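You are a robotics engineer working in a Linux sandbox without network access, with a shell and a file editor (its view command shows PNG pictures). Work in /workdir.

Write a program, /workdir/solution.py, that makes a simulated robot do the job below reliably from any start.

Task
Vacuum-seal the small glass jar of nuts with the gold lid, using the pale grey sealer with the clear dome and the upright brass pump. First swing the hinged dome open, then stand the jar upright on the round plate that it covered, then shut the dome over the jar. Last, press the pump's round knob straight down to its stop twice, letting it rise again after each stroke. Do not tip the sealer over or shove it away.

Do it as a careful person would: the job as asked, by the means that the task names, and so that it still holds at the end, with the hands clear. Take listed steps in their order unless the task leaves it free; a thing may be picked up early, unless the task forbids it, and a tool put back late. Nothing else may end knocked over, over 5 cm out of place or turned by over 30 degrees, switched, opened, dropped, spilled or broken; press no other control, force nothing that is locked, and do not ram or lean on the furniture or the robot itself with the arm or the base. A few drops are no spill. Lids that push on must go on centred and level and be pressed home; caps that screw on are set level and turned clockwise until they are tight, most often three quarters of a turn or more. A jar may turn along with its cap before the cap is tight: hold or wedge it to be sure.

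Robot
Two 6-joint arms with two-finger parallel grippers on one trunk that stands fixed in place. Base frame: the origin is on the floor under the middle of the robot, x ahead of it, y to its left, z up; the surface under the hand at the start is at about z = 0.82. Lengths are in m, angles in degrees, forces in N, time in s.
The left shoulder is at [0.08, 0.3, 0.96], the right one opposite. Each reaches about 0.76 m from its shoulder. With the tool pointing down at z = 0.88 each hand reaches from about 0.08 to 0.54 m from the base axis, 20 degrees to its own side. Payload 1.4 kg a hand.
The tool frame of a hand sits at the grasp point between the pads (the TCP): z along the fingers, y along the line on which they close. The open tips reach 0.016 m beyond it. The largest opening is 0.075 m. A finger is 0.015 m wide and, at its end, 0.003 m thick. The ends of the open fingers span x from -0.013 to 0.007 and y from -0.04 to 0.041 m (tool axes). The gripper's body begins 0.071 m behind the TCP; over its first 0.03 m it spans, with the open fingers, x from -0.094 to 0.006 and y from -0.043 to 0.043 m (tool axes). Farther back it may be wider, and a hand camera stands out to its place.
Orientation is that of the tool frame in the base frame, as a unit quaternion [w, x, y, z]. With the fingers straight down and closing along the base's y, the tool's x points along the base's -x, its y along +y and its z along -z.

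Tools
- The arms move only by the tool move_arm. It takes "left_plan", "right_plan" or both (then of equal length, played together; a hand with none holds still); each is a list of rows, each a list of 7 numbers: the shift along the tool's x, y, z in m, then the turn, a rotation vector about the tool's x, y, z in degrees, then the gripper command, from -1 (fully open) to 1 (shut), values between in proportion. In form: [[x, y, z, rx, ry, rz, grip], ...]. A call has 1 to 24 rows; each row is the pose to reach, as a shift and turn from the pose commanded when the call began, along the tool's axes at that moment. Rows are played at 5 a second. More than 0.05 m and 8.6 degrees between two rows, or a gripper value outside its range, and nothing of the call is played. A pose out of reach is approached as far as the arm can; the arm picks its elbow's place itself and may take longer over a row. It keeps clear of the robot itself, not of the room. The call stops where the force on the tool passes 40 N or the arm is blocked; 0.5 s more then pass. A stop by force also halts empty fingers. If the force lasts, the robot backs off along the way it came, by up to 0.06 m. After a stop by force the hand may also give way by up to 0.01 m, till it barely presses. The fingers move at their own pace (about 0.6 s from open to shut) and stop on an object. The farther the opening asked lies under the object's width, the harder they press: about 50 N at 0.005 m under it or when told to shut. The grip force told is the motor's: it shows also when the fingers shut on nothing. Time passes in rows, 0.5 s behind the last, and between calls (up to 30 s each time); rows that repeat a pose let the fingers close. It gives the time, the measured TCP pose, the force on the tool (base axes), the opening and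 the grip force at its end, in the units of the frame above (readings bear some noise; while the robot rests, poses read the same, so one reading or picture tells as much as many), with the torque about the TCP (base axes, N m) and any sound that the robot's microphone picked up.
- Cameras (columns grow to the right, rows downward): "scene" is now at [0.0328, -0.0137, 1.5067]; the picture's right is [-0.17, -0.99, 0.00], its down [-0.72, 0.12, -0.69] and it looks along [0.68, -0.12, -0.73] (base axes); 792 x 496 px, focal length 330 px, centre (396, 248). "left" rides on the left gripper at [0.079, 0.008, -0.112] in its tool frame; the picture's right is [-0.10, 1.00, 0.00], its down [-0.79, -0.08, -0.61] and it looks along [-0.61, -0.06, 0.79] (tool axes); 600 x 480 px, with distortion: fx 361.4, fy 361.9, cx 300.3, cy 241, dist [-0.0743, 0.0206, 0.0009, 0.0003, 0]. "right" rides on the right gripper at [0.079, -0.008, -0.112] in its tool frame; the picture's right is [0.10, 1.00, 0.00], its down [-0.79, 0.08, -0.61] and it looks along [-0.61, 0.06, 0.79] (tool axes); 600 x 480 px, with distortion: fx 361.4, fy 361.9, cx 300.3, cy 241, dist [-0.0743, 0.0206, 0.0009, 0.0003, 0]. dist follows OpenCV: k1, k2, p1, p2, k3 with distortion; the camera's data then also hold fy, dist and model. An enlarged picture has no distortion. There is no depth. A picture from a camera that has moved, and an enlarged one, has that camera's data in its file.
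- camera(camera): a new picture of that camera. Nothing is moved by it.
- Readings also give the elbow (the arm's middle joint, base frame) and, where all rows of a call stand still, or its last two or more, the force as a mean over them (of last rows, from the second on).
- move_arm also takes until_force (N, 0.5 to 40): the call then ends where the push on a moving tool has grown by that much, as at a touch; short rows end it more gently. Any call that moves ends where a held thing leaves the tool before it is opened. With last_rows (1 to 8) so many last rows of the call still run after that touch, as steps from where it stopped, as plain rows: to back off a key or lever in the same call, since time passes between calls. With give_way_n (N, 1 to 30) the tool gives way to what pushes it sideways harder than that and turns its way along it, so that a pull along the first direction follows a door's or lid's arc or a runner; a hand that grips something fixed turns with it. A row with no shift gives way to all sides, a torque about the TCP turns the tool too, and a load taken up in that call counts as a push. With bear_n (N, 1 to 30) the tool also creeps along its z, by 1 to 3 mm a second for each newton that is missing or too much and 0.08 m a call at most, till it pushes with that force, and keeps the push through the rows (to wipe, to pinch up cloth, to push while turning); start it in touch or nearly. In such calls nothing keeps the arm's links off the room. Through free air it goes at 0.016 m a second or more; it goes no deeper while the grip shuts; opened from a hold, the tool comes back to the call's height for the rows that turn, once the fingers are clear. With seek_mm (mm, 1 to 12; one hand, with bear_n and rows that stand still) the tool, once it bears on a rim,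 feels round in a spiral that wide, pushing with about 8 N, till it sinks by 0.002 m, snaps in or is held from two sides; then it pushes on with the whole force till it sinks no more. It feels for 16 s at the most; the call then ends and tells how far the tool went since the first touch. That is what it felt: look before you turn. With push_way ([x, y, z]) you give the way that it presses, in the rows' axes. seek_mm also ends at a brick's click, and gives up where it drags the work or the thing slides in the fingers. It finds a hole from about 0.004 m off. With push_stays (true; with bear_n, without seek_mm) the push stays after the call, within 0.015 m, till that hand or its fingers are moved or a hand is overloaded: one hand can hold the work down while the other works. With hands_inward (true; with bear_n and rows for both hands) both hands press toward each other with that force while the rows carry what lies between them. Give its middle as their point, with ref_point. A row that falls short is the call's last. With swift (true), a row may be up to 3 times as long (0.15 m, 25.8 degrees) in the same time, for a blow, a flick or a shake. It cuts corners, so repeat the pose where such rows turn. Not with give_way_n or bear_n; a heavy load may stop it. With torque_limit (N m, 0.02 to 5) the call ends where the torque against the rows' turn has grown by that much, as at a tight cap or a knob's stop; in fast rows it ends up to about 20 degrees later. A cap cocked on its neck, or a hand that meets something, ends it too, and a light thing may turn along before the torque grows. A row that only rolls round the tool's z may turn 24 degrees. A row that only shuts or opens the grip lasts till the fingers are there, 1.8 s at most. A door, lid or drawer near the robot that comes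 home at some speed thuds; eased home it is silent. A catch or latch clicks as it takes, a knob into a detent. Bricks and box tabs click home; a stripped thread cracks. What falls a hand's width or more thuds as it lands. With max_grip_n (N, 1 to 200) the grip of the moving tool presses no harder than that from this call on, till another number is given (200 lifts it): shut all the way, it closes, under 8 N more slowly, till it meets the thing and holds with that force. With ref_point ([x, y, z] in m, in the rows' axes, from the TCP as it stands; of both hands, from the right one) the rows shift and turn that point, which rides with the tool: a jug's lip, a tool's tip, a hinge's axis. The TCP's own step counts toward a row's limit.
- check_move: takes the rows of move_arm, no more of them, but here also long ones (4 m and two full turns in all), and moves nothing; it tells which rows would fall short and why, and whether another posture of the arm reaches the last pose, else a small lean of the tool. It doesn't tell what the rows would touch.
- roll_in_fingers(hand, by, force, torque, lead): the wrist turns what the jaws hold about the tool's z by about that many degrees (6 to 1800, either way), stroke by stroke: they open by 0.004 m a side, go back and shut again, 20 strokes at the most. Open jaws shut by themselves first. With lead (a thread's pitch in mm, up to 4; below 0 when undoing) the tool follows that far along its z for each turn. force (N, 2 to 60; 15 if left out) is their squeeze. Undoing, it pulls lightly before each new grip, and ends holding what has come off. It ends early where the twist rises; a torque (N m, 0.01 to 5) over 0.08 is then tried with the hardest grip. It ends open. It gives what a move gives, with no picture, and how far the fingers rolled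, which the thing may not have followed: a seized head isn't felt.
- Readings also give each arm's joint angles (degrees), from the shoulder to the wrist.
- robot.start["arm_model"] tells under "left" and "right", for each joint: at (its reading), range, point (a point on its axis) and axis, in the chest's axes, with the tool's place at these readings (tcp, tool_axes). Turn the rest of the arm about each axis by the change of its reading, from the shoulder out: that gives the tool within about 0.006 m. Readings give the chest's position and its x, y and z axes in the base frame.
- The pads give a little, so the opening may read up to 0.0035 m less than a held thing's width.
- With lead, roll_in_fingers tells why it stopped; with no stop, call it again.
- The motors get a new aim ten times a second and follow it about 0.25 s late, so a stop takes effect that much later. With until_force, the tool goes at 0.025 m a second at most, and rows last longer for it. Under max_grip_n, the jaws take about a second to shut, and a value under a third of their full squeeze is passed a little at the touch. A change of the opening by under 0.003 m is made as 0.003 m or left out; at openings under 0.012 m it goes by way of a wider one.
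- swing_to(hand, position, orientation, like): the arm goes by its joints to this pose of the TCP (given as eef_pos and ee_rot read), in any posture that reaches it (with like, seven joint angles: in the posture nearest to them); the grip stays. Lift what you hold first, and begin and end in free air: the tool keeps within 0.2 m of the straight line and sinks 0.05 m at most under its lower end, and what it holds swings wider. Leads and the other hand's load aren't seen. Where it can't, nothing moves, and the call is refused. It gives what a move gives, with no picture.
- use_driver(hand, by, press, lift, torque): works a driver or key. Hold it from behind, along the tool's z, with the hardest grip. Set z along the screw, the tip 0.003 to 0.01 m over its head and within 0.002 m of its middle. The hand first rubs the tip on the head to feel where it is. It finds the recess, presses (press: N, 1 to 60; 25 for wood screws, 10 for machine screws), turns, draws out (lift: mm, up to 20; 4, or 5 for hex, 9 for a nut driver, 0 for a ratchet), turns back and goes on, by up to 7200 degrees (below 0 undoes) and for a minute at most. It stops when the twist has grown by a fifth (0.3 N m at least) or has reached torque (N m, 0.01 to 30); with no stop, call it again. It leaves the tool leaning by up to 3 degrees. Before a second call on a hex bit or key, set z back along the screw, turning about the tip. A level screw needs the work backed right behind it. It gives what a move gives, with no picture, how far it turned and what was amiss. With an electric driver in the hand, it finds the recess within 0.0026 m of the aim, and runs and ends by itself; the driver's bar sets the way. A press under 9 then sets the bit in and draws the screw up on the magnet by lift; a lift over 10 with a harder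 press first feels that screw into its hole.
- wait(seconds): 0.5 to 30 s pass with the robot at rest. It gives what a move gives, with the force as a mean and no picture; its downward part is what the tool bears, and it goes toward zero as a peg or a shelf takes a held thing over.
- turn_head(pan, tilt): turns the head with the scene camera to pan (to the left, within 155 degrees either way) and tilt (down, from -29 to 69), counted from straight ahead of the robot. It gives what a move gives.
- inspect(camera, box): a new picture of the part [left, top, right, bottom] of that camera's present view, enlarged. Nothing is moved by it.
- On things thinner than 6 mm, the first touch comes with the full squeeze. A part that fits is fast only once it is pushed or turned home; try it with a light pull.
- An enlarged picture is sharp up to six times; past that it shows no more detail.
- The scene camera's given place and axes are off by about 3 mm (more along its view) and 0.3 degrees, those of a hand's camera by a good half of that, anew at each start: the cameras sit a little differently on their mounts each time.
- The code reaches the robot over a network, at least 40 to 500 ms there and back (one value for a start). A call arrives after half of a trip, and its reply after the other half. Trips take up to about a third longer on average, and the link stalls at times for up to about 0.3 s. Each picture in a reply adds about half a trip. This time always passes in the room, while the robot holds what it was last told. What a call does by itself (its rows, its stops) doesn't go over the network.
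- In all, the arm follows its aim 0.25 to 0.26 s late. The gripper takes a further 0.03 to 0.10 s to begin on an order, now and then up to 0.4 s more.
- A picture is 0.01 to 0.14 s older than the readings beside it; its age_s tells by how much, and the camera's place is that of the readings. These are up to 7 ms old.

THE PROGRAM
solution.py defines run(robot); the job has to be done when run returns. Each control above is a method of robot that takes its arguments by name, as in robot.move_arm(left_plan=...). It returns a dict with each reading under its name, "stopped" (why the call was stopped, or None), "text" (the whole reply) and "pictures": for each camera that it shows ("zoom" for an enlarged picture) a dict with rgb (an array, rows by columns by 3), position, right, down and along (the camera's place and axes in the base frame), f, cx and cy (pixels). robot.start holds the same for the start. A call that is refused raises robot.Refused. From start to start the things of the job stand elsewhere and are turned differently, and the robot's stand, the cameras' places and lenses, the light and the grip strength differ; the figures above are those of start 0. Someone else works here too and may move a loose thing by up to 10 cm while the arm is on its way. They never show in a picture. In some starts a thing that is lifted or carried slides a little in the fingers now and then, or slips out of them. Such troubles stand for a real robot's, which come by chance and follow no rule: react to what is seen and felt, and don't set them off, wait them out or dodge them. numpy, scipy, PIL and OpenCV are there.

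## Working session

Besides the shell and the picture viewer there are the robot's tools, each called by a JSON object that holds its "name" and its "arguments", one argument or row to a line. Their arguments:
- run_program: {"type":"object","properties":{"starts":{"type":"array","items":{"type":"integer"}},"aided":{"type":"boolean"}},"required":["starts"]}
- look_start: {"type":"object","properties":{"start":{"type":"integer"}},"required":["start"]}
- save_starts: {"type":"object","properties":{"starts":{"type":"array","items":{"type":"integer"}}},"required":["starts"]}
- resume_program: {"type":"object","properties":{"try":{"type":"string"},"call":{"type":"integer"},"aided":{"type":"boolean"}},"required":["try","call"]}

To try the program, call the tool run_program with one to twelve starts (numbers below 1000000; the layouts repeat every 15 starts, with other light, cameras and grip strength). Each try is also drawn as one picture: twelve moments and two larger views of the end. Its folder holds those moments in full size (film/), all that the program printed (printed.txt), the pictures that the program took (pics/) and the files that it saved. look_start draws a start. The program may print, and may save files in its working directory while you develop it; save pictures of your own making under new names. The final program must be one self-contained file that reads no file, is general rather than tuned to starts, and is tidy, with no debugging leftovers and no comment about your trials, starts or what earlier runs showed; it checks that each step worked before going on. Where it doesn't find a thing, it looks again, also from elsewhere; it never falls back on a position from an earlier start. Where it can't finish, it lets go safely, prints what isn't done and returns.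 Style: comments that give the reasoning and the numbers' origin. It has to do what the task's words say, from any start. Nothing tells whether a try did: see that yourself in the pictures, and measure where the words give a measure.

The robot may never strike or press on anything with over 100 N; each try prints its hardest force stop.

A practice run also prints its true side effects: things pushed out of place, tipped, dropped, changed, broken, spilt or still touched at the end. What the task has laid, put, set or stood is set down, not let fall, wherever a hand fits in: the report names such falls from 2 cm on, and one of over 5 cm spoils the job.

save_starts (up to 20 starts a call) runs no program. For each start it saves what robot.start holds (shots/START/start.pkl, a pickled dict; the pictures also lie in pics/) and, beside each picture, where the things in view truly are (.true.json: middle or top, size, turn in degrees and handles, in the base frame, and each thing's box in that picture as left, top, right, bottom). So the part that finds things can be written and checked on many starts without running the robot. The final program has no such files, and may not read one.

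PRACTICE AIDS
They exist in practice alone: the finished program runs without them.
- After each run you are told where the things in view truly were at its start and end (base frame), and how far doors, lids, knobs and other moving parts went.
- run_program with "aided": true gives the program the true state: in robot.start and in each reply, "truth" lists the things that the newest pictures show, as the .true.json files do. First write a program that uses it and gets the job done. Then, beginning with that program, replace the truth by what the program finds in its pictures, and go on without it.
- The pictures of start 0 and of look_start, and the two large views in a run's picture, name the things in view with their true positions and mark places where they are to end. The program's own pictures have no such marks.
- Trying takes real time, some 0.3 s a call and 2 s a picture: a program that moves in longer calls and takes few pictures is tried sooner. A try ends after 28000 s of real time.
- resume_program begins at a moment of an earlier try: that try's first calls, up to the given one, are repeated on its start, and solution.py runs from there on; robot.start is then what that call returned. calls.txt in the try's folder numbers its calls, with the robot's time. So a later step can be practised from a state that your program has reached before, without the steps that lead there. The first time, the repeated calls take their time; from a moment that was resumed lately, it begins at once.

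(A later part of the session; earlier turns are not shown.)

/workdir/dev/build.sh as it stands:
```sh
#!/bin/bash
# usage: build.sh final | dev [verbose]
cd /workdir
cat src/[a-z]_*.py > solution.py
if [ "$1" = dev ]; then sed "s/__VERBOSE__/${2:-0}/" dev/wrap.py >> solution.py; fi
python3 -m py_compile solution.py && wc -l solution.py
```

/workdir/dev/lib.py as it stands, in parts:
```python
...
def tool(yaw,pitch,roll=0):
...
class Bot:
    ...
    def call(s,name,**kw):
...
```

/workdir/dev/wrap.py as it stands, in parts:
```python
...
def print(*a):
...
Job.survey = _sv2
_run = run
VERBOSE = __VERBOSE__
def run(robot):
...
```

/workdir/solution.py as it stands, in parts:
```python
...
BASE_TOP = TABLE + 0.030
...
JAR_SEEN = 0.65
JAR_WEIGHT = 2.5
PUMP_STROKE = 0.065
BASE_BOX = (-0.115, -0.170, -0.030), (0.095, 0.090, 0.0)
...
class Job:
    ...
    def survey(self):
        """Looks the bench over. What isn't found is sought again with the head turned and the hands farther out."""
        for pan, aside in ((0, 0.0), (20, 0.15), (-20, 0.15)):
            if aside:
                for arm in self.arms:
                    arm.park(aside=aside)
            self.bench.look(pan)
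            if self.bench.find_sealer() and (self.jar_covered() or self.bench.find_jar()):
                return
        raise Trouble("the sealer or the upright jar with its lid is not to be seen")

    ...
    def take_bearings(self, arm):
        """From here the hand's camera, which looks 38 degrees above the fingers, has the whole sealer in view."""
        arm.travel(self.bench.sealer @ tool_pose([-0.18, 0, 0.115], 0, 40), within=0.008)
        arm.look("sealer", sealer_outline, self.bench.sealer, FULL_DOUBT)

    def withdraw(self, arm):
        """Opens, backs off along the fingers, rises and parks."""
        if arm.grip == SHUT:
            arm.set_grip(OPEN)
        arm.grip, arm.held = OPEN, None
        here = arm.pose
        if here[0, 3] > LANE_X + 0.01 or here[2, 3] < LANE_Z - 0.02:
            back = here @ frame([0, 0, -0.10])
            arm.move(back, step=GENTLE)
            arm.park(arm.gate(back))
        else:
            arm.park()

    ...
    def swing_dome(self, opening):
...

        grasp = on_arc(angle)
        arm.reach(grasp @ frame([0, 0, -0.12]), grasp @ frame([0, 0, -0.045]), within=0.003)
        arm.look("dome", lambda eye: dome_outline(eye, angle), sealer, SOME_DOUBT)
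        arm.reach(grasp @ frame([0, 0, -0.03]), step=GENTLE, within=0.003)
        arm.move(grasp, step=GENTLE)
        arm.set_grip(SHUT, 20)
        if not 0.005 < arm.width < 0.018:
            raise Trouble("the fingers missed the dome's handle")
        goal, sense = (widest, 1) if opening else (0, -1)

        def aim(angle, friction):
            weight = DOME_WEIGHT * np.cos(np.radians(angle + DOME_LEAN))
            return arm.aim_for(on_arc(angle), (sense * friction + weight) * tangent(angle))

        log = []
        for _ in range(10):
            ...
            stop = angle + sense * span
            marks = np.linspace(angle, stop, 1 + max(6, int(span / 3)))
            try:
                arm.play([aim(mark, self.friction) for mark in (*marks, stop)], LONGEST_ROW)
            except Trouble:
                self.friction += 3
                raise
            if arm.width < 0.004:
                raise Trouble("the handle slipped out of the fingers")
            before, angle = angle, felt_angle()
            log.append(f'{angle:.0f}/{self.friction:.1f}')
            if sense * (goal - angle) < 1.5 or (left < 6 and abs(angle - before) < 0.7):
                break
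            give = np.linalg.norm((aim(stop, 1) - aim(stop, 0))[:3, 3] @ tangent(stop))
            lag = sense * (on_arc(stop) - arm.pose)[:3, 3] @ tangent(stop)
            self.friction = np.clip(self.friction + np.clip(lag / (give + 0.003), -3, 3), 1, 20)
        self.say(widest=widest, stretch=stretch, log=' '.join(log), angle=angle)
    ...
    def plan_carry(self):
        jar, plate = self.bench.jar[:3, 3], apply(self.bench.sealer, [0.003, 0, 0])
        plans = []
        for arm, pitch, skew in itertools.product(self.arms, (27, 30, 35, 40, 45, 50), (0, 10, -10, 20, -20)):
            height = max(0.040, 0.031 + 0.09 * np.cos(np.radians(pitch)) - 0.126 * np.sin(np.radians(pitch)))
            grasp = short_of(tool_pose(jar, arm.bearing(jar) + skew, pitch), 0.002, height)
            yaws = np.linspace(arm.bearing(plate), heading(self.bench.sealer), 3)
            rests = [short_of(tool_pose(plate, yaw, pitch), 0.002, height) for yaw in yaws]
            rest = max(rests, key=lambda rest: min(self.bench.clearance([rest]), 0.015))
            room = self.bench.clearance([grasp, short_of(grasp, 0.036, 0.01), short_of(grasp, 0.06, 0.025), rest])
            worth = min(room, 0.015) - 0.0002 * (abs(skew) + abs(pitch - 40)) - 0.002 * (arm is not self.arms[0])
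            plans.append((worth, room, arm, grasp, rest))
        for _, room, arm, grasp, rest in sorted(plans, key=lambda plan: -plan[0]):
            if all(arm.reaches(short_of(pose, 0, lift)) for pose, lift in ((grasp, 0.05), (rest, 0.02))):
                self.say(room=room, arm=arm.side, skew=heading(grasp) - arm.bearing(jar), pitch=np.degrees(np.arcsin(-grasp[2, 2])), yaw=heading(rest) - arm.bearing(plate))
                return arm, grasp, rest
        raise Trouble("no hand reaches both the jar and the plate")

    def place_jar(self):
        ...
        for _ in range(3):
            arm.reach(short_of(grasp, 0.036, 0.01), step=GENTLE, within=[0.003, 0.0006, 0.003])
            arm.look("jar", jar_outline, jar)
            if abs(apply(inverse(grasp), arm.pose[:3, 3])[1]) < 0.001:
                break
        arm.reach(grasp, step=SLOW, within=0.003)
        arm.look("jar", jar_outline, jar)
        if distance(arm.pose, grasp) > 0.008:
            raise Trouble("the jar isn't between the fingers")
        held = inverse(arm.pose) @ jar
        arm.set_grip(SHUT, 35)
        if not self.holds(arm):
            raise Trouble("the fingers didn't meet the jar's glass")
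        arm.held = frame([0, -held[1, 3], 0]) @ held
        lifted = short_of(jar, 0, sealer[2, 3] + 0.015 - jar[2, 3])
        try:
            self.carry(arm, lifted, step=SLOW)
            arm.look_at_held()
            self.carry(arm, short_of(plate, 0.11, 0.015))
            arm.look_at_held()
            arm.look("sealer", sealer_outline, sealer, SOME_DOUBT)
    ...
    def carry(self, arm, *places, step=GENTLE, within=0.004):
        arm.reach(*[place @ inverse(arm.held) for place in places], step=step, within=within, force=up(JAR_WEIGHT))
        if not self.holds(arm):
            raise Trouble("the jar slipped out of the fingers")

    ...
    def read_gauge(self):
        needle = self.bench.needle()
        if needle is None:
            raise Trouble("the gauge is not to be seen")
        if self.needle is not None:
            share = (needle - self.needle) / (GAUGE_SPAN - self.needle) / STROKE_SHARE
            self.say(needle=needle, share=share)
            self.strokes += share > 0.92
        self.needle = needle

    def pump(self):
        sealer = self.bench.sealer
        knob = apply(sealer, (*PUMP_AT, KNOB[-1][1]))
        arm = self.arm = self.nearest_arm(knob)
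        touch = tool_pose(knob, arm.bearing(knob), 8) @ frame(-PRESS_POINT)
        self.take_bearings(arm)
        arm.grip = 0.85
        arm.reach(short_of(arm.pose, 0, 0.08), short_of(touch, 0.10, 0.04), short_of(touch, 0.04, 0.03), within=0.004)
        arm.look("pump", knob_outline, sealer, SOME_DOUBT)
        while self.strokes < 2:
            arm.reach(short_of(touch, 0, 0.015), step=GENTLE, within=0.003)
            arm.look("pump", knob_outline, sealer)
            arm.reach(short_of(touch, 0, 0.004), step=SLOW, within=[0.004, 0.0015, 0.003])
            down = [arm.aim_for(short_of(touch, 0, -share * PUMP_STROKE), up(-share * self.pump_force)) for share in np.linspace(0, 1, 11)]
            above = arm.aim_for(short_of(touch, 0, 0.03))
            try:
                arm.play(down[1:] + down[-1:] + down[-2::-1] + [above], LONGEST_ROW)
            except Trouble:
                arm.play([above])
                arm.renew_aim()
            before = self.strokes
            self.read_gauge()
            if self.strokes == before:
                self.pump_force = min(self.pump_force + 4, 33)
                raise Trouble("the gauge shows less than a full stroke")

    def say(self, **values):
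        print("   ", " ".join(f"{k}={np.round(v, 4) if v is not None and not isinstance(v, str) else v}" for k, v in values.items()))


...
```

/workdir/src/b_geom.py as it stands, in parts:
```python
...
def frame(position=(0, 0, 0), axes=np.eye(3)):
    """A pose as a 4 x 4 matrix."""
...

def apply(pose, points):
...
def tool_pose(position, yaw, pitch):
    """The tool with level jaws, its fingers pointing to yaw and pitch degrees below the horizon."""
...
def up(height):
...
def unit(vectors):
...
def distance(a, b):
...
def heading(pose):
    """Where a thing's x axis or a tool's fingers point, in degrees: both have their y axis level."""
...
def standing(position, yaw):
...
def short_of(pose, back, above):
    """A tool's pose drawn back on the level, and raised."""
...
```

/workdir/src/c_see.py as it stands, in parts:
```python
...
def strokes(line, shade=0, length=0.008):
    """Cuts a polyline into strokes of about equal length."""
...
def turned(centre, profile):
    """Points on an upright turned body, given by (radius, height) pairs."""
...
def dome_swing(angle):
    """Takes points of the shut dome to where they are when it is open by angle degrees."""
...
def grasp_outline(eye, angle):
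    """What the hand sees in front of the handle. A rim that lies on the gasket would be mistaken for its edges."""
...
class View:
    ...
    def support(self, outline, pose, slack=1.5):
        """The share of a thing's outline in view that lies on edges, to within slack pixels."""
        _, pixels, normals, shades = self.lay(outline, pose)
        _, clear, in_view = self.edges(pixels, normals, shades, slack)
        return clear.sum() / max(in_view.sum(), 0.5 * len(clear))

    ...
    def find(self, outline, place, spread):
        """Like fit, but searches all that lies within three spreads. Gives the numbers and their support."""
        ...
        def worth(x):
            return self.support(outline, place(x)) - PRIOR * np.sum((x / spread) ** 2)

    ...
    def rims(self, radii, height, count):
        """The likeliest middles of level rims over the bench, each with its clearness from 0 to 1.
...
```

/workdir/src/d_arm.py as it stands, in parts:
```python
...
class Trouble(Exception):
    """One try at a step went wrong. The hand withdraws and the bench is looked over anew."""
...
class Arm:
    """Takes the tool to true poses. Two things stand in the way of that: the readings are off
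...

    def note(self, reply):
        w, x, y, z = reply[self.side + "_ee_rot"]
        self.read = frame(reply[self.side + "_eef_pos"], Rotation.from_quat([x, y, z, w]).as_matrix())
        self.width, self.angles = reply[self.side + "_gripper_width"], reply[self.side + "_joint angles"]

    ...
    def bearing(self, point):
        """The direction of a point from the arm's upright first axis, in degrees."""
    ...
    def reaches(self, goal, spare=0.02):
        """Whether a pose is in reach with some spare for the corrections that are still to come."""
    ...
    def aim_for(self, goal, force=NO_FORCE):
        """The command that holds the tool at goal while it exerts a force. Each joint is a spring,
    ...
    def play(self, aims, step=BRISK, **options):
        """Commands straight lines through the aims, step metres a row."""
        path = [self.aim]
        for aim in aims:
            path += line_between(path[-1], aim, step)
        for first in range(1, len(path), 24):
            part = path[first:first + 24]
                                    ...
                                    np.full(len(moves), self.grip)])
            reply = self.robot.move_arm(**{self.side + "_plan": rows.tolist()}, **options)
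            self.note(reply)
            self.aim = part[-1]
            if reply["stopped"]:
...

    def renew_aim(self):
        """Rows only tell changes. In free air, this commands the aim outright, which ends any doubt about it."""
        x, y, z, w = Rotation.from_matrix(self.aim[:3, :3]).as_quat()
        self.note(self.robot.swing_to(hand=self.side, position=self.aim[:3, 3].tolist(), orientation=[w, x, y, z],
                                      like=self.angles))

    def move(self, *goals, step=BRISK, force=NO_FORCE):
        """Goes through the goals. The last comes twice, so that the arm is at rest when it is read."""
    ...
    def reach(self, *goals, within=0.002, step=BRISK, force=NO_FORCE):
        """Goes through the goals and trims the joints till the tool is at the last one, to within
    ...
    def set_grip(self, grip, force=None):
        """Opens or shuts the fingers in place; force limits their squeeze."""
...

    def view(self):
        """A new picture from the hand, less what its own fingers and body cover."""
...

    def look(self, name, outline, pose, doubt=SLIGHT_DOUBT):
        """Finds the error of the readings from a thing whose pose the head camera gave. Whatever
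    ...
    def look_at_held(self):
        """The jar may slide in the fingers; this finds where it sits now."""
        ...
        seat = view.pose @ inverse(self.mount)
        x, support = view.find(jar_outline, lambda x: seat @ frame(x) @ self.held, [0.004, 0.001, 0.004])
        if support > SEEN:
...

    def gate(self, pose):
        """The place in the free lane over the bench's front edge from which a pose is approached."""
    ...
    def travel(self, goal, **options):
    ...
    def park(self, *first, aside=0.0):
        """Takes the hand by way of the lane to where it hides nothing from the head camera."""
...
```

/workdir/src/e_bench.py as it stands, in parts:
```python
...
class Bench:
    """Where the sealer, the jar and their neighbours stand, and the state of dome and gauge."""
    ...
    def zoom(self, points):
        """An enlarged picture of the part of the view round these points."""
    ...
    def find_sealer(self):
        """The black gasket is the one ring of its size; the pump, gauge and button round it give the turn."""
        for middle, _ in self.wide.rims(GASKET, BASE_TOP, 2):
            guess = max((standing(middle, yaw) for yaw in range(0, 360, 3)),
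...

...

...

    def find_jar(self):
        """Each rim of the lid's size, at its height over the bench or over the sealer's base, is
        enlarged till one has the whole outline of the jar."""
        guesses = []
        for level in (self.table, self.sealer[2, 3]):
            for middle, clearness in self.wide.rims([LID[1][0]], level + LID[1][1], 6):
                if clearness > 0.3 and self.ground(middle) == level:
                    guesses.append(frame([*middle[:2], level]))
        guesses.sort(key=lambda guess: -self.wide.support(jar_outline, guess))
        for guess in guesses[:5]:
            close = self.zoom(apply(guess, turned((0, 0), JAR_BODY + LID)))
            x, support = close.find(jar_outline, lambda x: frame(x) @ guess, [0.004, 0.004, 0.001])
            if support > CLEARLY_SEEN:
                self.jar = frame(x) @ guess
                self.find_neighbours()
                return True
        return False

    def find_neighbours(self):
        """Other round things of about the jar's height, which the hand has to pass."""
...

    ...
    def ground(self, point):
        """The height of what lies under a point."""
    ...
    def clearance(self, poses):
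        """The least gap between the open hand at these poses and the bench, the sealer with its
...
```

View /workdir/tmp/m.png

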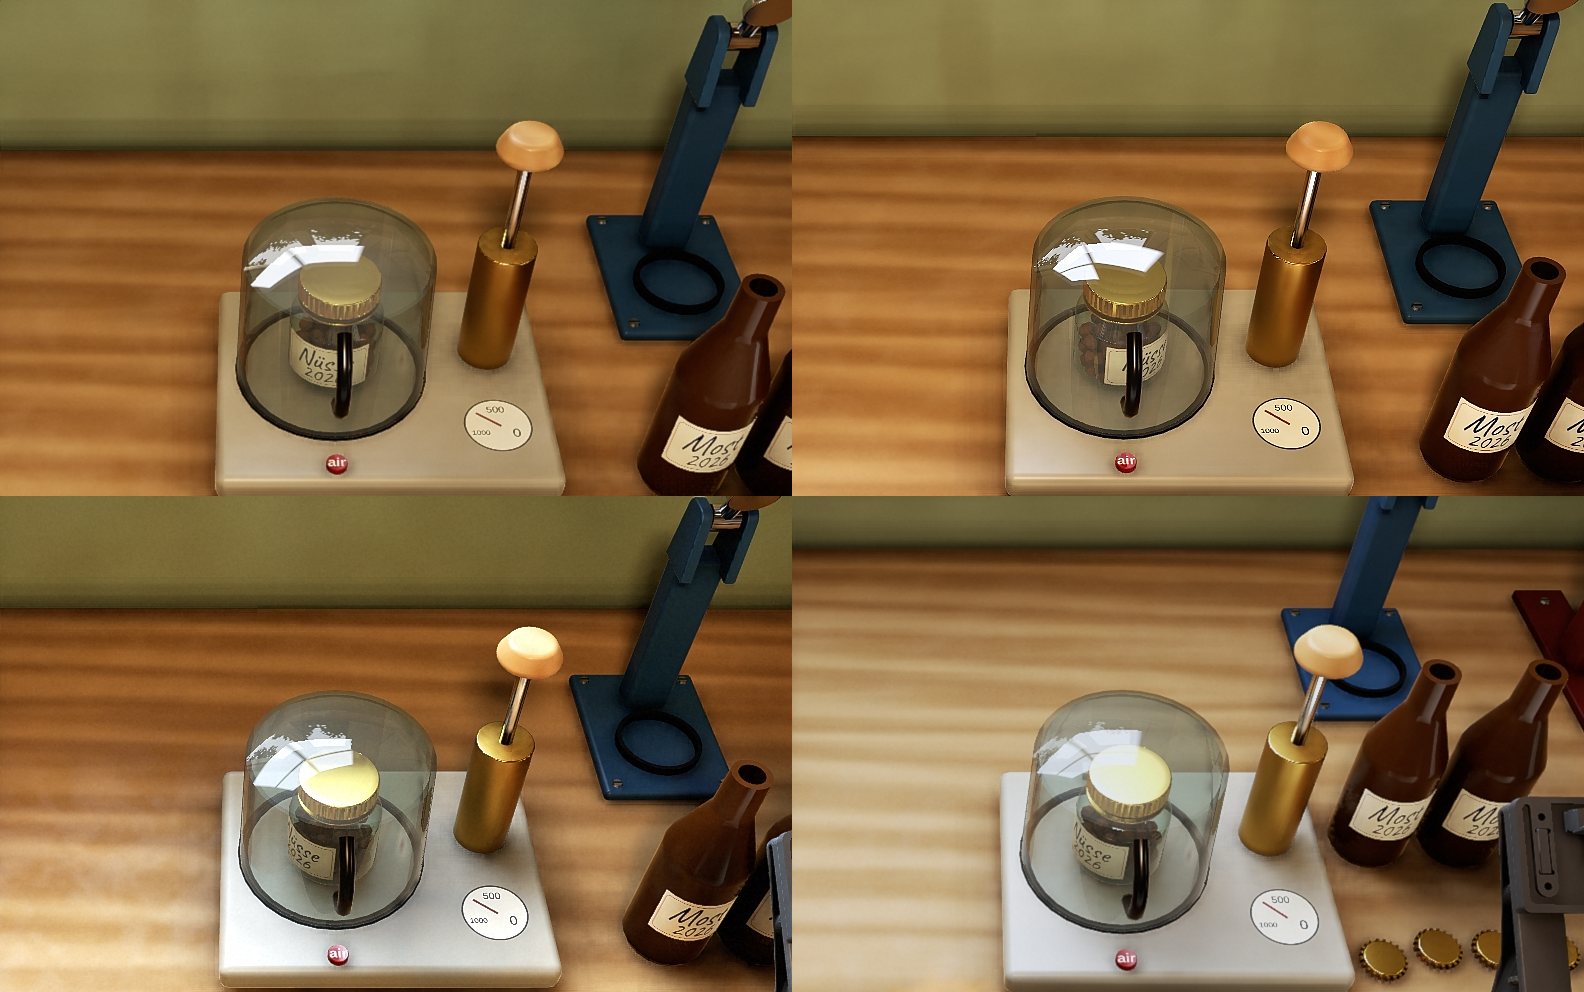

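```bash
cd /workdir; cp -r src tmp/src_before_tidy; cat > src/a_head.py <<'EOF'
"""Vacuum-seals the jar of nuts: opens the dome, stands the jar on the plate, shuts the dome, pumps twice.

Things are found by fitting their known outlines to the edges in a picture. Before each step the
head camera looks the bench over, with the hands out of the way; what it sees decides the next
step, so a step that failed or was undone is simply taken again. Within a step, the hand's camera
guides the last centimetres, since the arms' readings are too coarse for a jar that is only 3 mm
narrower than the open fingers.

Lengths are in m, forces in N, and angles in degrees unless a comment says radians.
"""

import collections
import itertools

import cv2
import numpy as np
from numpy.linalg import inv as inverse
from scipy.spatial.transform import Rotation

# The sealer, as measured in calibrated pictures. Its frame lies at the middle of the plate, with x
# toward the hinge and z up. Turned parts are lists of (radius, height).
BASE_BOX = (-0.115, -0.170, -0.030), (0.095, 0.090, 0.0)  # opposite corners
GASKET = (0.0677, 0.076)  # inner and outer radius
BUTTON = (-0.100, 0.0), [(0.008, 0.0), (0.008, 0.005)]  # the vent, which must not be pressed
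GAUGE = (-0.060, -0.125), 0.025  # middle and radius
NEEDLE_REST, GAUGE_SPAN = 120, 240  # the needle turns clockwise from the one, by the other at full vacuum
PUMP_AT = (0.020, -0.125)
BARREL = [(0.0217, 0.0), (0.0217, 0.1095)]
ROD_RADIUS = 0.0048
KNOB = [(0.012, 0.186), (0.0224, 0.192), (0.0224, 0.195), (0.015, 0.206)]
PUMP_STROKE = 0.065
HINGE = np.array([0.088, 0.0, 0.012])
DOME_STOP = 88
DOME = [(0.0715, 0.002), (0.0715, 0.113), (0.039, 0.138)]
HANDLE = [(-0.072, 0.040), (-0.090, 0.050), (-0.100, 0.066), (-0.100, 0.084), (-0.090, 0.100), (-0.072, 0.110)]  # x, z
HANDLE_RADIUS = 0.005
# What the hand has to keep off: boxes by their corners, widened by a radius.
SOLIDS = [(*BASE_BOX, 0.0), ((*BUTTON[0], 0.0), (*BUTTON[0], 0.005), 0.008), ((*PUMP_AT, 0.0), (*PUMP_AT, 0.206), 0.023)]

# The jar, measured likewise, from the middle of its foot.
JAR_BODY = [(0.030, 0.0), (0.036, 0.0055), (0.036, 0.0565), (0.0275, 0.072)]
JAR_COLLAR = (0.0305, 0.0735)
LID = [(0.030, 0.078), (0.030, 0.093)]

# The bench: its height from the robot's description, and as much of it as the arms can reach.
TABLE = 0.82
BENCH_X, BENCH_Y = (0.20, 0.85), (-0.55, 0.55)

# The hand in the tool's frame, from the robot's description and the pictures of its own camera.
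WRIST = np.array([-0.043, 0.0, -0.13])
FINGER = np.array([(-0.060, 0.0, -0.062), (-0.047, 0.0, -0.045), (-0.002, 0.0, 0.015), (0.007, 0.0015, 0.016),
                   (0.007, 0.003, 0.016), (0.007, 0.008, -0.012), (0.007, 0.025, -0.052), (0.007, 0.026, -0.070)])
PALM = [(0.007, -0.06, -0.062), (0.007, 0.06, -0.062), (-0.06, 0.06, -0.09), (-0.06, -0.06, -0.09)]
# Balls (x, y, z, radius) on the open hand's corners: fingers, body, camera and wrist.
HAND = np.array([(x, side * y, z, radius) for side in (1, -1) for x, y, z, radius in [
    (0.002, 0.038, 0.012, 0.005), (0.002, 0.042, -0.012, 0.005), (0.002, 0.050, -0.032, 0.005),
    (0.002, 0.059, -0.052, 0.005), (0.002, 0.059, -0.070, 0.005), (-0.055, 0.050, -0.066, 0.005),
    (-0.089, 0.040, -0.076, 0.005), (0.0, 0.040, -0.100, 0.006), (0.050, 0.004, -0.125, 0.012),
    (0.090, 0.002, -0.126, 0.018), (-0.043, 0.0, -0.16, 0.045)]])
OPEN, SHUT = -1.0, 1.0

# Seeing. An outline has a support of about 0.8 on its thing and about 0.3 on clutter. The stricter
# limit is for a search of the whole bench, which gives chance more tries.
SEEN, CLEARLY_SEEN = 0.5, 0.65
EDGE_STEP = 0.015  # the step in tone that counts as half an edge: about the cameras' grain
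SPREAD_COST = 0.008  # the support that lying one spread off costs a fit: about half a stroke's worth
# Spreads of the hand's error, as shifts and then turns in radians. Three full ones cover the 2 to 6
# degrees by which the readings may be off; less is new after a look in a like posture, or the same.
FULL_DOUBT = [0.006, 0.006, 0.006, 0.035, 0.05, 0.035]
SOME_DOUBT = [0.006, 0.006, 0.006, 0.02, 0.03, 0.02]
SLIGHT_DOUBT = [0.003, 0.003, 0.003, 0.015, 0.02, 0.015]

# Moving. A joint gives by its torque over its stiffness (N m a radian), which comes to about 0.01 m
# a newton at the tool. Speeds are in m a row, under move_arm's limit of 0.05.
STIFFNESS = np.array([80.0, 80.0, 80.0, 10.0, 10.0, 10.0])
NO_FORCE = (0.0, 0.0, 0.0)
MOST_TRIM = np.radians(3)  # more than a joint's friction explains would mean that the hand leans on something
FAST, BRISK, GENTLE, SLOW = 0.0499, 0.035, 0.015, 0.006
# The hands travel in a lane over the bench's front edge, higher than the pump and the bottles.
LANE_X, LANE_Z, PARK_X = 0.31, 1.06, 0.28
HEAD_TILT = 50  # puts the middle of the bench in the middle of the picture

# The job. Forces are as measured by the arm's give.
HANDLE_GRIP = np.array([-0.097, 0.0, 0.055])  # low on the handle, which is nearest when the dome is open
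HINGE_FRICTION = 3.5  # at the handle; a first guess that each swing corrects
DOME_WEIGHT, DOME_LEAN = 2.2, 36  # the weight's most at the handle, and the rise from the hinge to the centre of mass
WIDE_OPEN = 75  # from here on the dome leaves room for the jar and the hand
JAR_WEIGHT = 2.5
CARRY_HEIGHT = 0.015  # over the base: clears the vent button by 0.01 m, and keeps a fall short if the jar slips
PRESS_POINT = np.array([0.007, 0.0, -0.008])  # on the flat underside of the fingers
PUMP_FORCE = 24.0  # the spring and the vacuum take about 20 N at the stop
STROKE_SHARE = 0.152  # a full stroke draws this share of the air that is left under the dome
STROKES = 2
MOST_TRIES = 6  # at any one step
EOF
python3 - <<'EOF'
p='/workdir/src/c_see.py'; s=open(p).read()
s=s.replace("PRIOR * np.sum","SPREAD_COST * np.sum")
s=s.replace("return clear.sum() / max(in_view.sum(), 0.5 * len(clear))","return clear.sum() / max(in_view.sum(), 0.35 * len(clear))")
open(p,'w').write(s)
p='/workdir/src/e_bench.py'; s=open(p).read()
s=s.replace("self.wide.rims(GASKET, BASE_TOP, 2)","self.wide.rims(GASKET, TABLE - BASE_BOX[0][2], 2)")
old=s[s.index("    def find_jar(self):"):s.index("    def find_neighbours")]
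new='''    def find_jar(self):
        """The plate is tried first, since the dome's glare may hide the lid's rim. Then each rim of the
        lid's size, at its height over the bench or the base, is enlarged till one has the jar's outline."""
        guesses = []
        for level in (self.table, self.sealer[2, 3]):
            for middle, clearness in self.wide.rims([LID[1][0]], level + LID[1][1], 6):
                if clearness > 0.3 and self.ground(middle) == level:
                    guesses.append(frame([*middle[:2], level]))
        guesses.sort(key=lambda guess: -self.wide.support(jar_outline, guess))
        for guess in [self.sealer] + guesses[:5]:
            close = self.zoom(apply(guess, turned((0, 0), JAR_BODY + LID)))
            x, support = close.find(jar_outline, lambda x: frame(x) @ guess, [0.004, 0.004, 0.001])
            if support > CLEARLY_SEEN:
                self.jar = frame(x) @ guess
                self.find_neighbours()
                return True
        return False

'''
s=s.replace(old,new)
open(p,'w').write(s)
EOF
cat > src/f_job.py <<'EOF'


# ---------------------------------------------------------------- the job

class Job:
    def __init__(self, robot):
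        self.arms = [Arm(robot, side) for side in ("right", "left")]
        self.bench = Bench(robot)
        self.arm = self.arms[0]  # the one at work
        self.friction, self.pump_force = HINGE_FRICTION, PUMP_FORCE
        self.sealed, self.needle, self.strokes = False, None, 0
        self.tries = collections.Counter()

    def rise(self):
        """Both hands go nearly straight up first: things may stand right beside them."""
        for arm in self.arms:
            start = arm.pose
            arm.park(short_of(start, 0.005, 0.06), short_of(start, max(0.02, start[0, 3] - LANE_X), 0.12))

    def survey(self):
        """Looks the bench over. What isn't found is sought again with the head turned and the hands farther out."""
        for pan, aside in ((0, 0.0), (20, 0.15), (-20, 0.15)):
            if aside:
                for arm in self.arms:
                    arm.park(aside=aside)
            self.bench.look(pan)
            if self.bench.find_sealer() and self.bench.find_jar() and (not self.sealed or self.read_gauge() is not None):
                return
        raise Trouble("the sealer, its gauge or the upright jar with its lid is not to be seen")

    def steps_left(self):
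        """What remains to be done, by the last survey."""
        bench = self.bench
        steps = [self.open_dome, self.place_jar, self.shut_dome, self.pump]
        if bench.jar is None:
            return steps
        # Within 0.015 m the jar's foot is wholly on the plate. Through the glass it is seen less exactly.
        if distance(bench.jar, bench.sealer) > (0.015 if bench.angle >= WIDE_OPEN else 0.025):
            return steps[bench.angle >= WIDE_OPEN:]
        # The angle is seen to a degree or two. Whether the gasket is tight, only the gauge tells.
        if bench.angle > 4 or not self.sealed:
            return steps[2:]
        return steps[3:] if self.strokes < STROKES else []

    def attempt(self, step):
        """Takes a step and, however that ends, brings the hand back."""
        self.tries[step] += 1
        if self.tries[step] > MOST_TRIES:
            raise Trouble(f"{MOST_TRIES} tries at one step have failed")
        try:
            step()
        except Trouble as trouble:
            print(f"{step.__name__}: {trouble}; looking again.")
            self.withdraw()
            # A thing that was moved may have been taken for an error of the readings.
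            self.arm.error = np.eye(4)
        else:
            self.withdraw()

    def withdraw(self):
        """Opens, backs off along the fingers, rises and parks."""
        arm = self.arm
        if arm.grip == SHUT:
            arm.set_grip(OPEN)
        arm.grip, arm.held = OPEN, None
        here = arm.pose
        if here[0, 3] > LANE_X + 0.01 or here[2, 3] < LANE_Z - 0.02:
            back = here @ frame([0, 0, -0.10])
            arm.move(back, step=GENTLE)
            arm.park(arm.gate(back))
        else:
            arm.park()

    def nearest_arm(self, point):
        return min(self.arms, key=lambda arm: np.linalg.norm(point - arm.points[0]))

    def take_bearings(self):
        """From here the hand's camera, which looks 38 degrees above the fingers, has the whole sealer in view."""
        self.arm.travel(self.bench.sealer @ tool_pose([-0.18, 0, 0.115], 0, 40), within=0.008)
        self.arm.look("sealer", sealer_outline, self.bench.sealer, FULL_DOUBT)

    # ------------------------------------------------------------ dome

    def open_dome(self):
        """As wide as the arm reaches, and a little short of the stop, where it would shove the sealer."""
        self.sealed = False
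        arc = HandleArc(self.nearest_arm(self.bench.sealer[:3, 3]), self.bench.sealer, range(DOME_STOP - 3, WIDE_OPEN + 1, -1))
        self.take_handle(arc)
        self.swing(arc, arc.widest)
        self.arm.move(self.arm.pose, step=GENTLE)

    def shut_dome(self):
        """The last degrees are eased home. Aiming 7 degrees past the gasket covers the error of the felt
        angle and presses the dome on it with about 2 N; the same call lets off again."""
        arc = HandleArc(self.nearest_arm(self.bench.sealer[:3, 3]), self.bench.sealer, [self.bench.angle])
        self.take_handle(arc)
        if self.bench.angle > 12:
            self.swing(arc, 10)
        marks = np.linspace(arc.felt_angle(), -7, 19)
        self.arm.play([arc.aim(mark, -self.friction) for mark in marks] + [self.arm.aim_for(arc.pose(0))], FAST)
        self.arm.move(self.arm.pose, step=GENTLE)
        self.sealed = True

    def take_handle(self, arc):
        """Pinches the handle from its sides, softly enough for it to pivot between the pads."""
        arm = self.arm = arc.arm
        angle, grasp = self.bench.angle, arc.pose(self.bench.angle)
        self.take_bearings()
        arm.reach(grasp @ frame([0, 0, -0.12]), grasp @ frame([0, 0, -0.045]), within=0.003)
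        arm.look("dome", lambda eye: grasp_outline(eye, angle), self.bench.sealer, SOME_DOUBT)
        arm.reach(grasp @ frame([0, 0, -0.03]), step=GENTLE, within=0.003)
        arm.move(grasp, step=GENTLE)
        arm.set_grip(SHUT, 20)
        if not HANDLE_RADIUS < arm.width < 4 * HANDLE_RADIUS:
            raise Trouble("the fingers missed the dome's handle")

    def swing(self, arc, goal):
        """Leads the handle round in stages of 60 % of what is left; how far it lags after each corrects
        the friction. The first stage is long: a call that ends far behind its aim counts as blocked,
        and the arm gives most while the handle moves up or down."""
        arm, angle = self.arm, self.bench.angle
        sense = np.sign(goal - angle)
        for _ in range(8):
            left = sense * (goal - angle)
            span = max(0.6 * left, min(5, left))
            stop = angle + sense * span
            marks = np.linspace(angle, stop, 1 + max(6, int(span / 3)))  # 3 degrees a row are 0.05 m a second
            try:
                arm.play([arc.aim(mark, sense * self.friction) for mark in (*marks, stop)], FAST)
            except Trouble:
                self.friction += 2
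                raise
            if arm.width < HANDLE_RADIUS:
                raise Trouble("the handle slipped out of the fingers")
            before, angle = angle, arc.felt_angle()
            self.say(angle=angle, friction=self.friction)
            at_stop = left < 8 and abs(angle - before) < 1.5
            if at_stop or sense * (goal - angle) < 1.5:
                return
            # The 0.003 m are the joints' dead band, which is all there is to the give of a stretched arm.
            tangent = arc.tangent(stop)
            give = (arc.aim(stop, 1) - arc.aim(stop, 0))[:3, 3] @ tangent + 0.003
            lag = sense * (arc.pose(stop) - arm.pose)[:3, 3] @ tangent
            self.friction = max(1.0, self.friction + np.clip(lag / give, -2, 2))

    # ------------------------------------------------------------ jar

    def plan_carry(self):
        """Chooses the arm and its poses for taking the jar and for standing it on the plate. The lid is
        loose, so the jar is taken by its glass, from the front. Room round the hand counts most, up to
        0.015 m; then a plain posture, and then the arm whose turn it is."""
        bench = self.bench
        jar = bench.jar[:3, 3]
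        plate = apply(bench.sealer, [0.003, 0, 0])  # the dome's rim sweeps past closest on the near side
        plans = []
        for arm, pitch, skew in itertools.product(self.arms, (27, 30, 35, 40, 45, 50), (0, 10, -10, 20, -20)):
            # At a low pitch the camera under the hand needs the grasp higher up on the glass.
            height = max(0.040, 0.031 + 0.09 * np.cos(np.radians(pitch)) - 0.126 * np.sin(np.radians(pitch)))
            grasp = short_of(tool_pose(jar, arm.bearing(jar) + skew, pitch), 0.002, height)
            yaws = np.linspace(arm.bearing(plate), heading(bench.sealer), 3)
            rests = [short_of(tool_pose(plate, yaw, pitch), 0.002, height) for yaw in yaws]
            rest = max(rests, key=lambda rest: min(bench.clearance([rest]), 0.015))
            room = bench.clearance([grasp, rest] + [short_of(grasp, *stage) for stage in APPROACH])
            in_turn = arm is self.arms[(self.tries[self.place_jar] - 1) // 3 % 2]
            worth = min(room, 0.015) - 0.0002 * (abs(skew) + abs(pitch - 40)) + 0.002 * in_turn
            plans.append((worth, room, arm, grasp, rest))
        for _, room, arm, grasp, rest in sorted(plans, key=lambda plan: -plan[0]):
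            poses = short_of(grasp, 0, 0.05), short_of(rest, 0, 0.02), short_of(grasp, *APPROACH[0]), grasp @ frame([0, 0, -0.10])
            if all(map(arm.reaches, poses)):
                self.say(room=room, arm=arm.side, skew=heading(grasp) - arm.bearing(jar), pitch=np.degrees(np.arcsin(-grasp[2, 2])), yaw=heading(rest) - arm.bearing(plate))
                return arm, grasp, rest
        raise Trouble("no hand reaches both the jar and the plate")

    def place_jar(self):
        self.arm, grasp, rest = self.plan_carry()
        arm, sealer = self.arm, self.bench.sealer
        jar = standing(self.bench.jar[:3, 3], heading(grasp))
        plate = rest @ inverse(grasp) @ jar
        self.take_jar(jar, grasp)
        lifted = short_of(jar, 0, sealer[2, 3] + CARRY_HEIGHT - jar[2, 3])
        try:
            self.carry(lifted, step=SLOW)
            arm.look_at_held()
            # From 0.11 m before the plate, the gasket still shows round the jar.
            self.carry(short_of(plate, 0.11, CARRY_HEIGHT))
            arm.look_at_held()
            arm.look("sealer", sealer_outline, sealer, SOME_DOUBT)
            self.carry(short_of(plate, 0, CARRY_HEIGHT), within=0.003)
            arm.look_at_held()
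        except Trouble:
            if arm.holds_jar():
                arm.move(lifted @ inverse(arm.held), step=GENTLE, force=up(JAR_WEIGHT))
                self.set_down(jar)
            raise
        self.set_down(plate)

    def take_jar(self, jar, grasp):
        """Closes in by stages with a look after each. At the last, the tips are level with the front of
        the glass, and the hand is centred till there is room on both sides."""
        arm = self.arm
        far, near, last = (short_of(grasp, *stage) for stage in APPROACH)
        arm.travel(far, within=0.008)
        arm.look("jar", jar_outline, jar, FULL_DOUBT)
        arm.reach(near, step=GENTLE, within=0.003)
        arm.look("jar", jar_outline, jar)
        for _ in range(3):
            arm.reach(last, step=GENTLE, within=[0.003, 0.0006, 0.003])
            arm.look("jar", jar_outline, jar)
            if abs(apply(inverse(grasp), arm.pose[:3, 3])[1]) < 0.001:
                break
        arm.reach(grasp, step=SLOW, within=0.003)
        arm.look("jar", jar_outline, jar)
        if distance(arm.pose, grasp) > 0.010:
            raise Trouble("the jar isn't between the fingers")
        held = inverse(arm.pose) @ jar
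        arm.set_grip(SHUT, 35)
        # The pads give by up to 0.0035 m.
        if not -0.006 < arm.width - 2 * JAR_BODY[1][0] < 0.002:
            raise Trouble("the fingers didn't meet the jar's glass")
        arm.held = frame([0, -held[1, 3], 0]) @ held  # the fingers centre it

    def carry(self, place, step=GENTLE, within=0.004):
        self.arm.reach(place @ inverse(self.arm.held), step=step, within=within, force=up(JAR_WEIGHT))
        if not self.arm.holds_jar():
            raise Trouble("the jar slipped out of the fingers")

    def set_down(self, place):
        """Lowers the jar, hands its weight over and presses a little, which makes up for 0.007 m of error
        in height. Then the arm relaxes, so that it doesn't jump when the fingers open."""
        arm = self.arm
        goal = place @ inverse(arm.held)
        arm.play([arm.aim_for(goal, up(force)) for force in (JAR_WEIGHT, -0.7, -0.7)], SLOW)
        arm.move(arm.pose, step=SLOW)

    # ------------------------------------------------------------ pump

    def read_gauge(self):
        """Counts a stroke if the vacuum has grown by a full one since the last reading. Gives the growth
        in strokes, or None if the needle isn't seen."""
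        needle = self.bench.needle()
        if needle is None:
            return None
        before = needle if self.needle is None else self.needle
        growth = (needle - before) / (GAUGE_SPAN - before) / STROKE_SHARE
        self.say(needle=needle, growth=growth)
        self.strokes += int(growth > 0.94)  # the needle is read to about 2 % of a stroke
        self.needle = needle
        return growth

    def pump(self):
        """Presses with the underside of the nearly level fingers, which is wide and flat where the tips are
        not. A gap of 0.006 m between them lets them straddle the middle of the knob."""
        sealer = self.bench.sealer
        knob = apply(sealer, (*PUMP_AT, KNOB[-1][1]))
        arm = self.arm = self.nearest_arm(knob)
        touch = tool_pose(knob, arm.bearing(knob), 8) @ frame(-PRESS_POINT)
        self.take_bearings()
        arm.grip = 0.85
        arm.reach(short_of(arm.pose, 0, 0.08), short_of(touch, 0.10, 0.04), short_of(touch, 0.04, 0.03), within=0.004)
        arm.look("pump", knob_outline, sealer, SOME_DOUBT)
        while self.strokes < STROKES:
            arm.reach(short_of(touch, 0, 0.015), step=GENTLE, within=0.003)
            arm.look("pump", knob_outline, sealer)
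            arm.reach(short_of(touch, 0, 0.004), step=SLOW, within=[0.004, 0.0015, 0.003])
            self.stroke(touch)
            before, growth = self.strokes, self.read_gauge()
            if growth is None:
                raise Trouble("the gauge is not to be seen")
            if growth < 0.3:
                self.sealed = False
                raise Trouble("the gauge shows no suction")
            if self.strokes == before:
                self.pump_force = min(self.pump_force + 4, 33)  # stays under the robot's stop at 40 N
                raise Trouble("the gauge shows less than a full stroke")

    def stroke(self, touch):
        """Down and up again in one call, with the force rising as the spring's does, so that the fingers
        go straight. A call that ended at the bottom, far behind its aim, would count as blocked."""
        arm = self.arm
        down = [arm.aim_for(short_of(touch, 0, -share * PUMP_STROKE), up(-share * self.pump_force))
                for share in np.linspace(0, 1, 11)]
        above = arm.aim_for(short_of(touch, 0, 0.03))
        try:
            arm.play(down[1:] + down[::-1] + [above], FAST)
        except Trouble:
            # A soft spring lets the knob rest on its stop for long enough to end the call.
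            arm.play([above])
            arm.renew_aim()

    def say(self, **values):
        print("   ", " ".join(f"{k}={np.round(v, 4) if v is not None and not isinstance(v, str) else v}" for k, v in values.items()))


class HandleArc:
    """The hand's poses along the arc of the dome's handle. It can't turn with the dome, since it would end
    up behind it, so the handle pivots between the pads. The hand starts at a pitch of 35 degrees and
    levels out to 20. Where the open handle is far off, it stretches: down to a pitch of 8, at which its
    camera still clears the jar, and up to 10 degrees toward the arm's own line."""

    def __init__(self, arm, sealer, wishes):
        """Settles on the first of the wished widest angles that is in reach, with the least stretch."""
        self.arm, self.sealer = arm, sealer
        self.skew = np.clip(arm.bearing(sealer[:3, 3]) - heading(sealer), -10, 10)
        self.widest = next((angle for angle in wishes if arm.reaches(self.stretched(angle, 1), 0.004)), wishes[-1])
        self.stretch = next((s for s in np.linspace(0, 1, 6) if arm.reaches(self.stretched(self.widest, s), 0.012)), 1)

    def stretched(self, angle, stretch):
        share = min(1.0, angle / WIDE_OPEN)
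        yaw, pitch = share * stretch * self.skew, 35 - share * (15 + 12 * stretch)
        return self.sealer @ tool_pose(apply(dome_swing(angle), HANDLE_GRIP), yaw, pitch)

    def pose(self, angle):
        return self.stretched(angle, self.stretch)

    def tangent(self, angle):
        return unit((self.pose(angle + 1) - self.pose(angle - 1))[:3, 3])

    def aim(self, angle, push):
        """The command that bears the dome's weight and pushes it open with so much more."""
        weight = DOME_WEIGHT * np.cos(np.radians(angle + DOME_LEAN))
        return self.arm.aim_for(self.pose(angle), (push + weight) * self.tangent(angle))

    def felt_angle(self):
        now, shut = apply(inverse(self.sealer), self.arm.pose[:3, 3]) - HINGE, HANDLE_GRIP - HINGE
        return np.degrees(np.arctan2(now[2], -now[0]) - np.arctan2(shut[2], -shut[0]))


def run(robot):
    job = Job(robot)
    try:
        job.rise()
        job.survey()
        while job.steps_left():
            job.attempt(job.steps_left()[0])
            job.survey()
    except Trouble as trouble:
        job.arm.let_go()
        left = ", ".join(step.__name__.replace("_", " ") for step in job.steps_left())
        print(f"Gave up: {trouble}. Not done: {left or 'the last check'}.")
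    else:
        print("The jar stands under the shut dome, and the gauge shows two full strokes.")
EOF
python3 - <<'EOF'
p='/workdir/src/a_head.py'; s=open(p).read()
s=s.replace("JAR_WEIGHT = 2.5\n","APPROACH = (0.11, 0.09), (0.06, 0.025), (0.036, 0.01)  # stages before the grasp of the jar: so far back, so far up\nJAR_WEIGHT = 2.5\n")
open(p,'w').write(s)
p='/workdir/src/d_arm.py'; s=open(p).read()
s=s.replace('''    def note(self, reply):''','''    def command(self, control, **arguments):
        try:
            reply = getattr(self.robot, control)(**arguments)
        except self.robot.Refused as refusal:
            raise Trouble(f"the robot refused a move ({refusal})") from refusal
        self.note(reply)
        return reply

    def note(self, reply):''')
s=s.replace('''            reply = self.robot.move_arm(**{self.side + "_plan": rows.tolist()}, **options)
            self.note(reply)
''','''            reply = self.command("move_arm", **{self.side + "_plan": rows.tolist()}, **options)
''')
s=s.replace('''        self.note(self.robot.swing_to(hand=self.side, position=self.aim[:3, 3].tolist(), orientation=[w, x, y, z],
                                      like=self.angles))
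''','''        self.command("swing_to", hand=self.side, position=self.aim[:3, 3].tolist(), orientation=[w, x, y, z], like=self.angles)
''')
s=s.replace('''    def view(self):''','''    def let_go(self):
        """The last resort, where the hand couldn't withdraw."""
        if self.grip != OPEN:
            with contextlib.suppress(Trouble):
                self.set_grip(OPEN)

    def holds_jar(self):
        """Even a jar that has slid down to its neck keeps the fingers this far apart."""
        return self.width > 0.05

    def view(self):''')
s=s.replace("[0.004, 0.001, 0.004])","[0.005, 0.001, 0.005])")
open(p,'w').write(s)
p='/workdir/src/a_head.py'; s=open(p).read()
s=s.replace("import collections\n","import collections\nimport contextlib\n"); open(p,'w').write(s)
p='/workdir/dev/wrap.py'; s=open(p).read()
s=s.replace("_run = run\n","""_at = Job.attempt
def _at2(self, step):
    print(' ', '=====', step.__name__); _at(self, step)
Job.attempt = _at2
_run = run
""")
open(p,'w').write(s)
EOF
dev/build.sh dev; cat dev/p1.py
```

```text
1209 solution.py
import sys,time; sys.path.insert(0,'dev')
from hv import *
class R: pass
for s in range(15):
    d,T=shot(s); r=R(); r.start=d; t=time.time()
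    J=Job(r); J.bench.sealer=frame(plate(T)); J.bench.jar=frame(jarfoot(T))
    J.bench.neighbours=[np.array(T['candle mould']['centre'])+up(.045)]
    print(s,end=''); t=time.time(); J.plan_carry(); 
print(time.time()-t)
```

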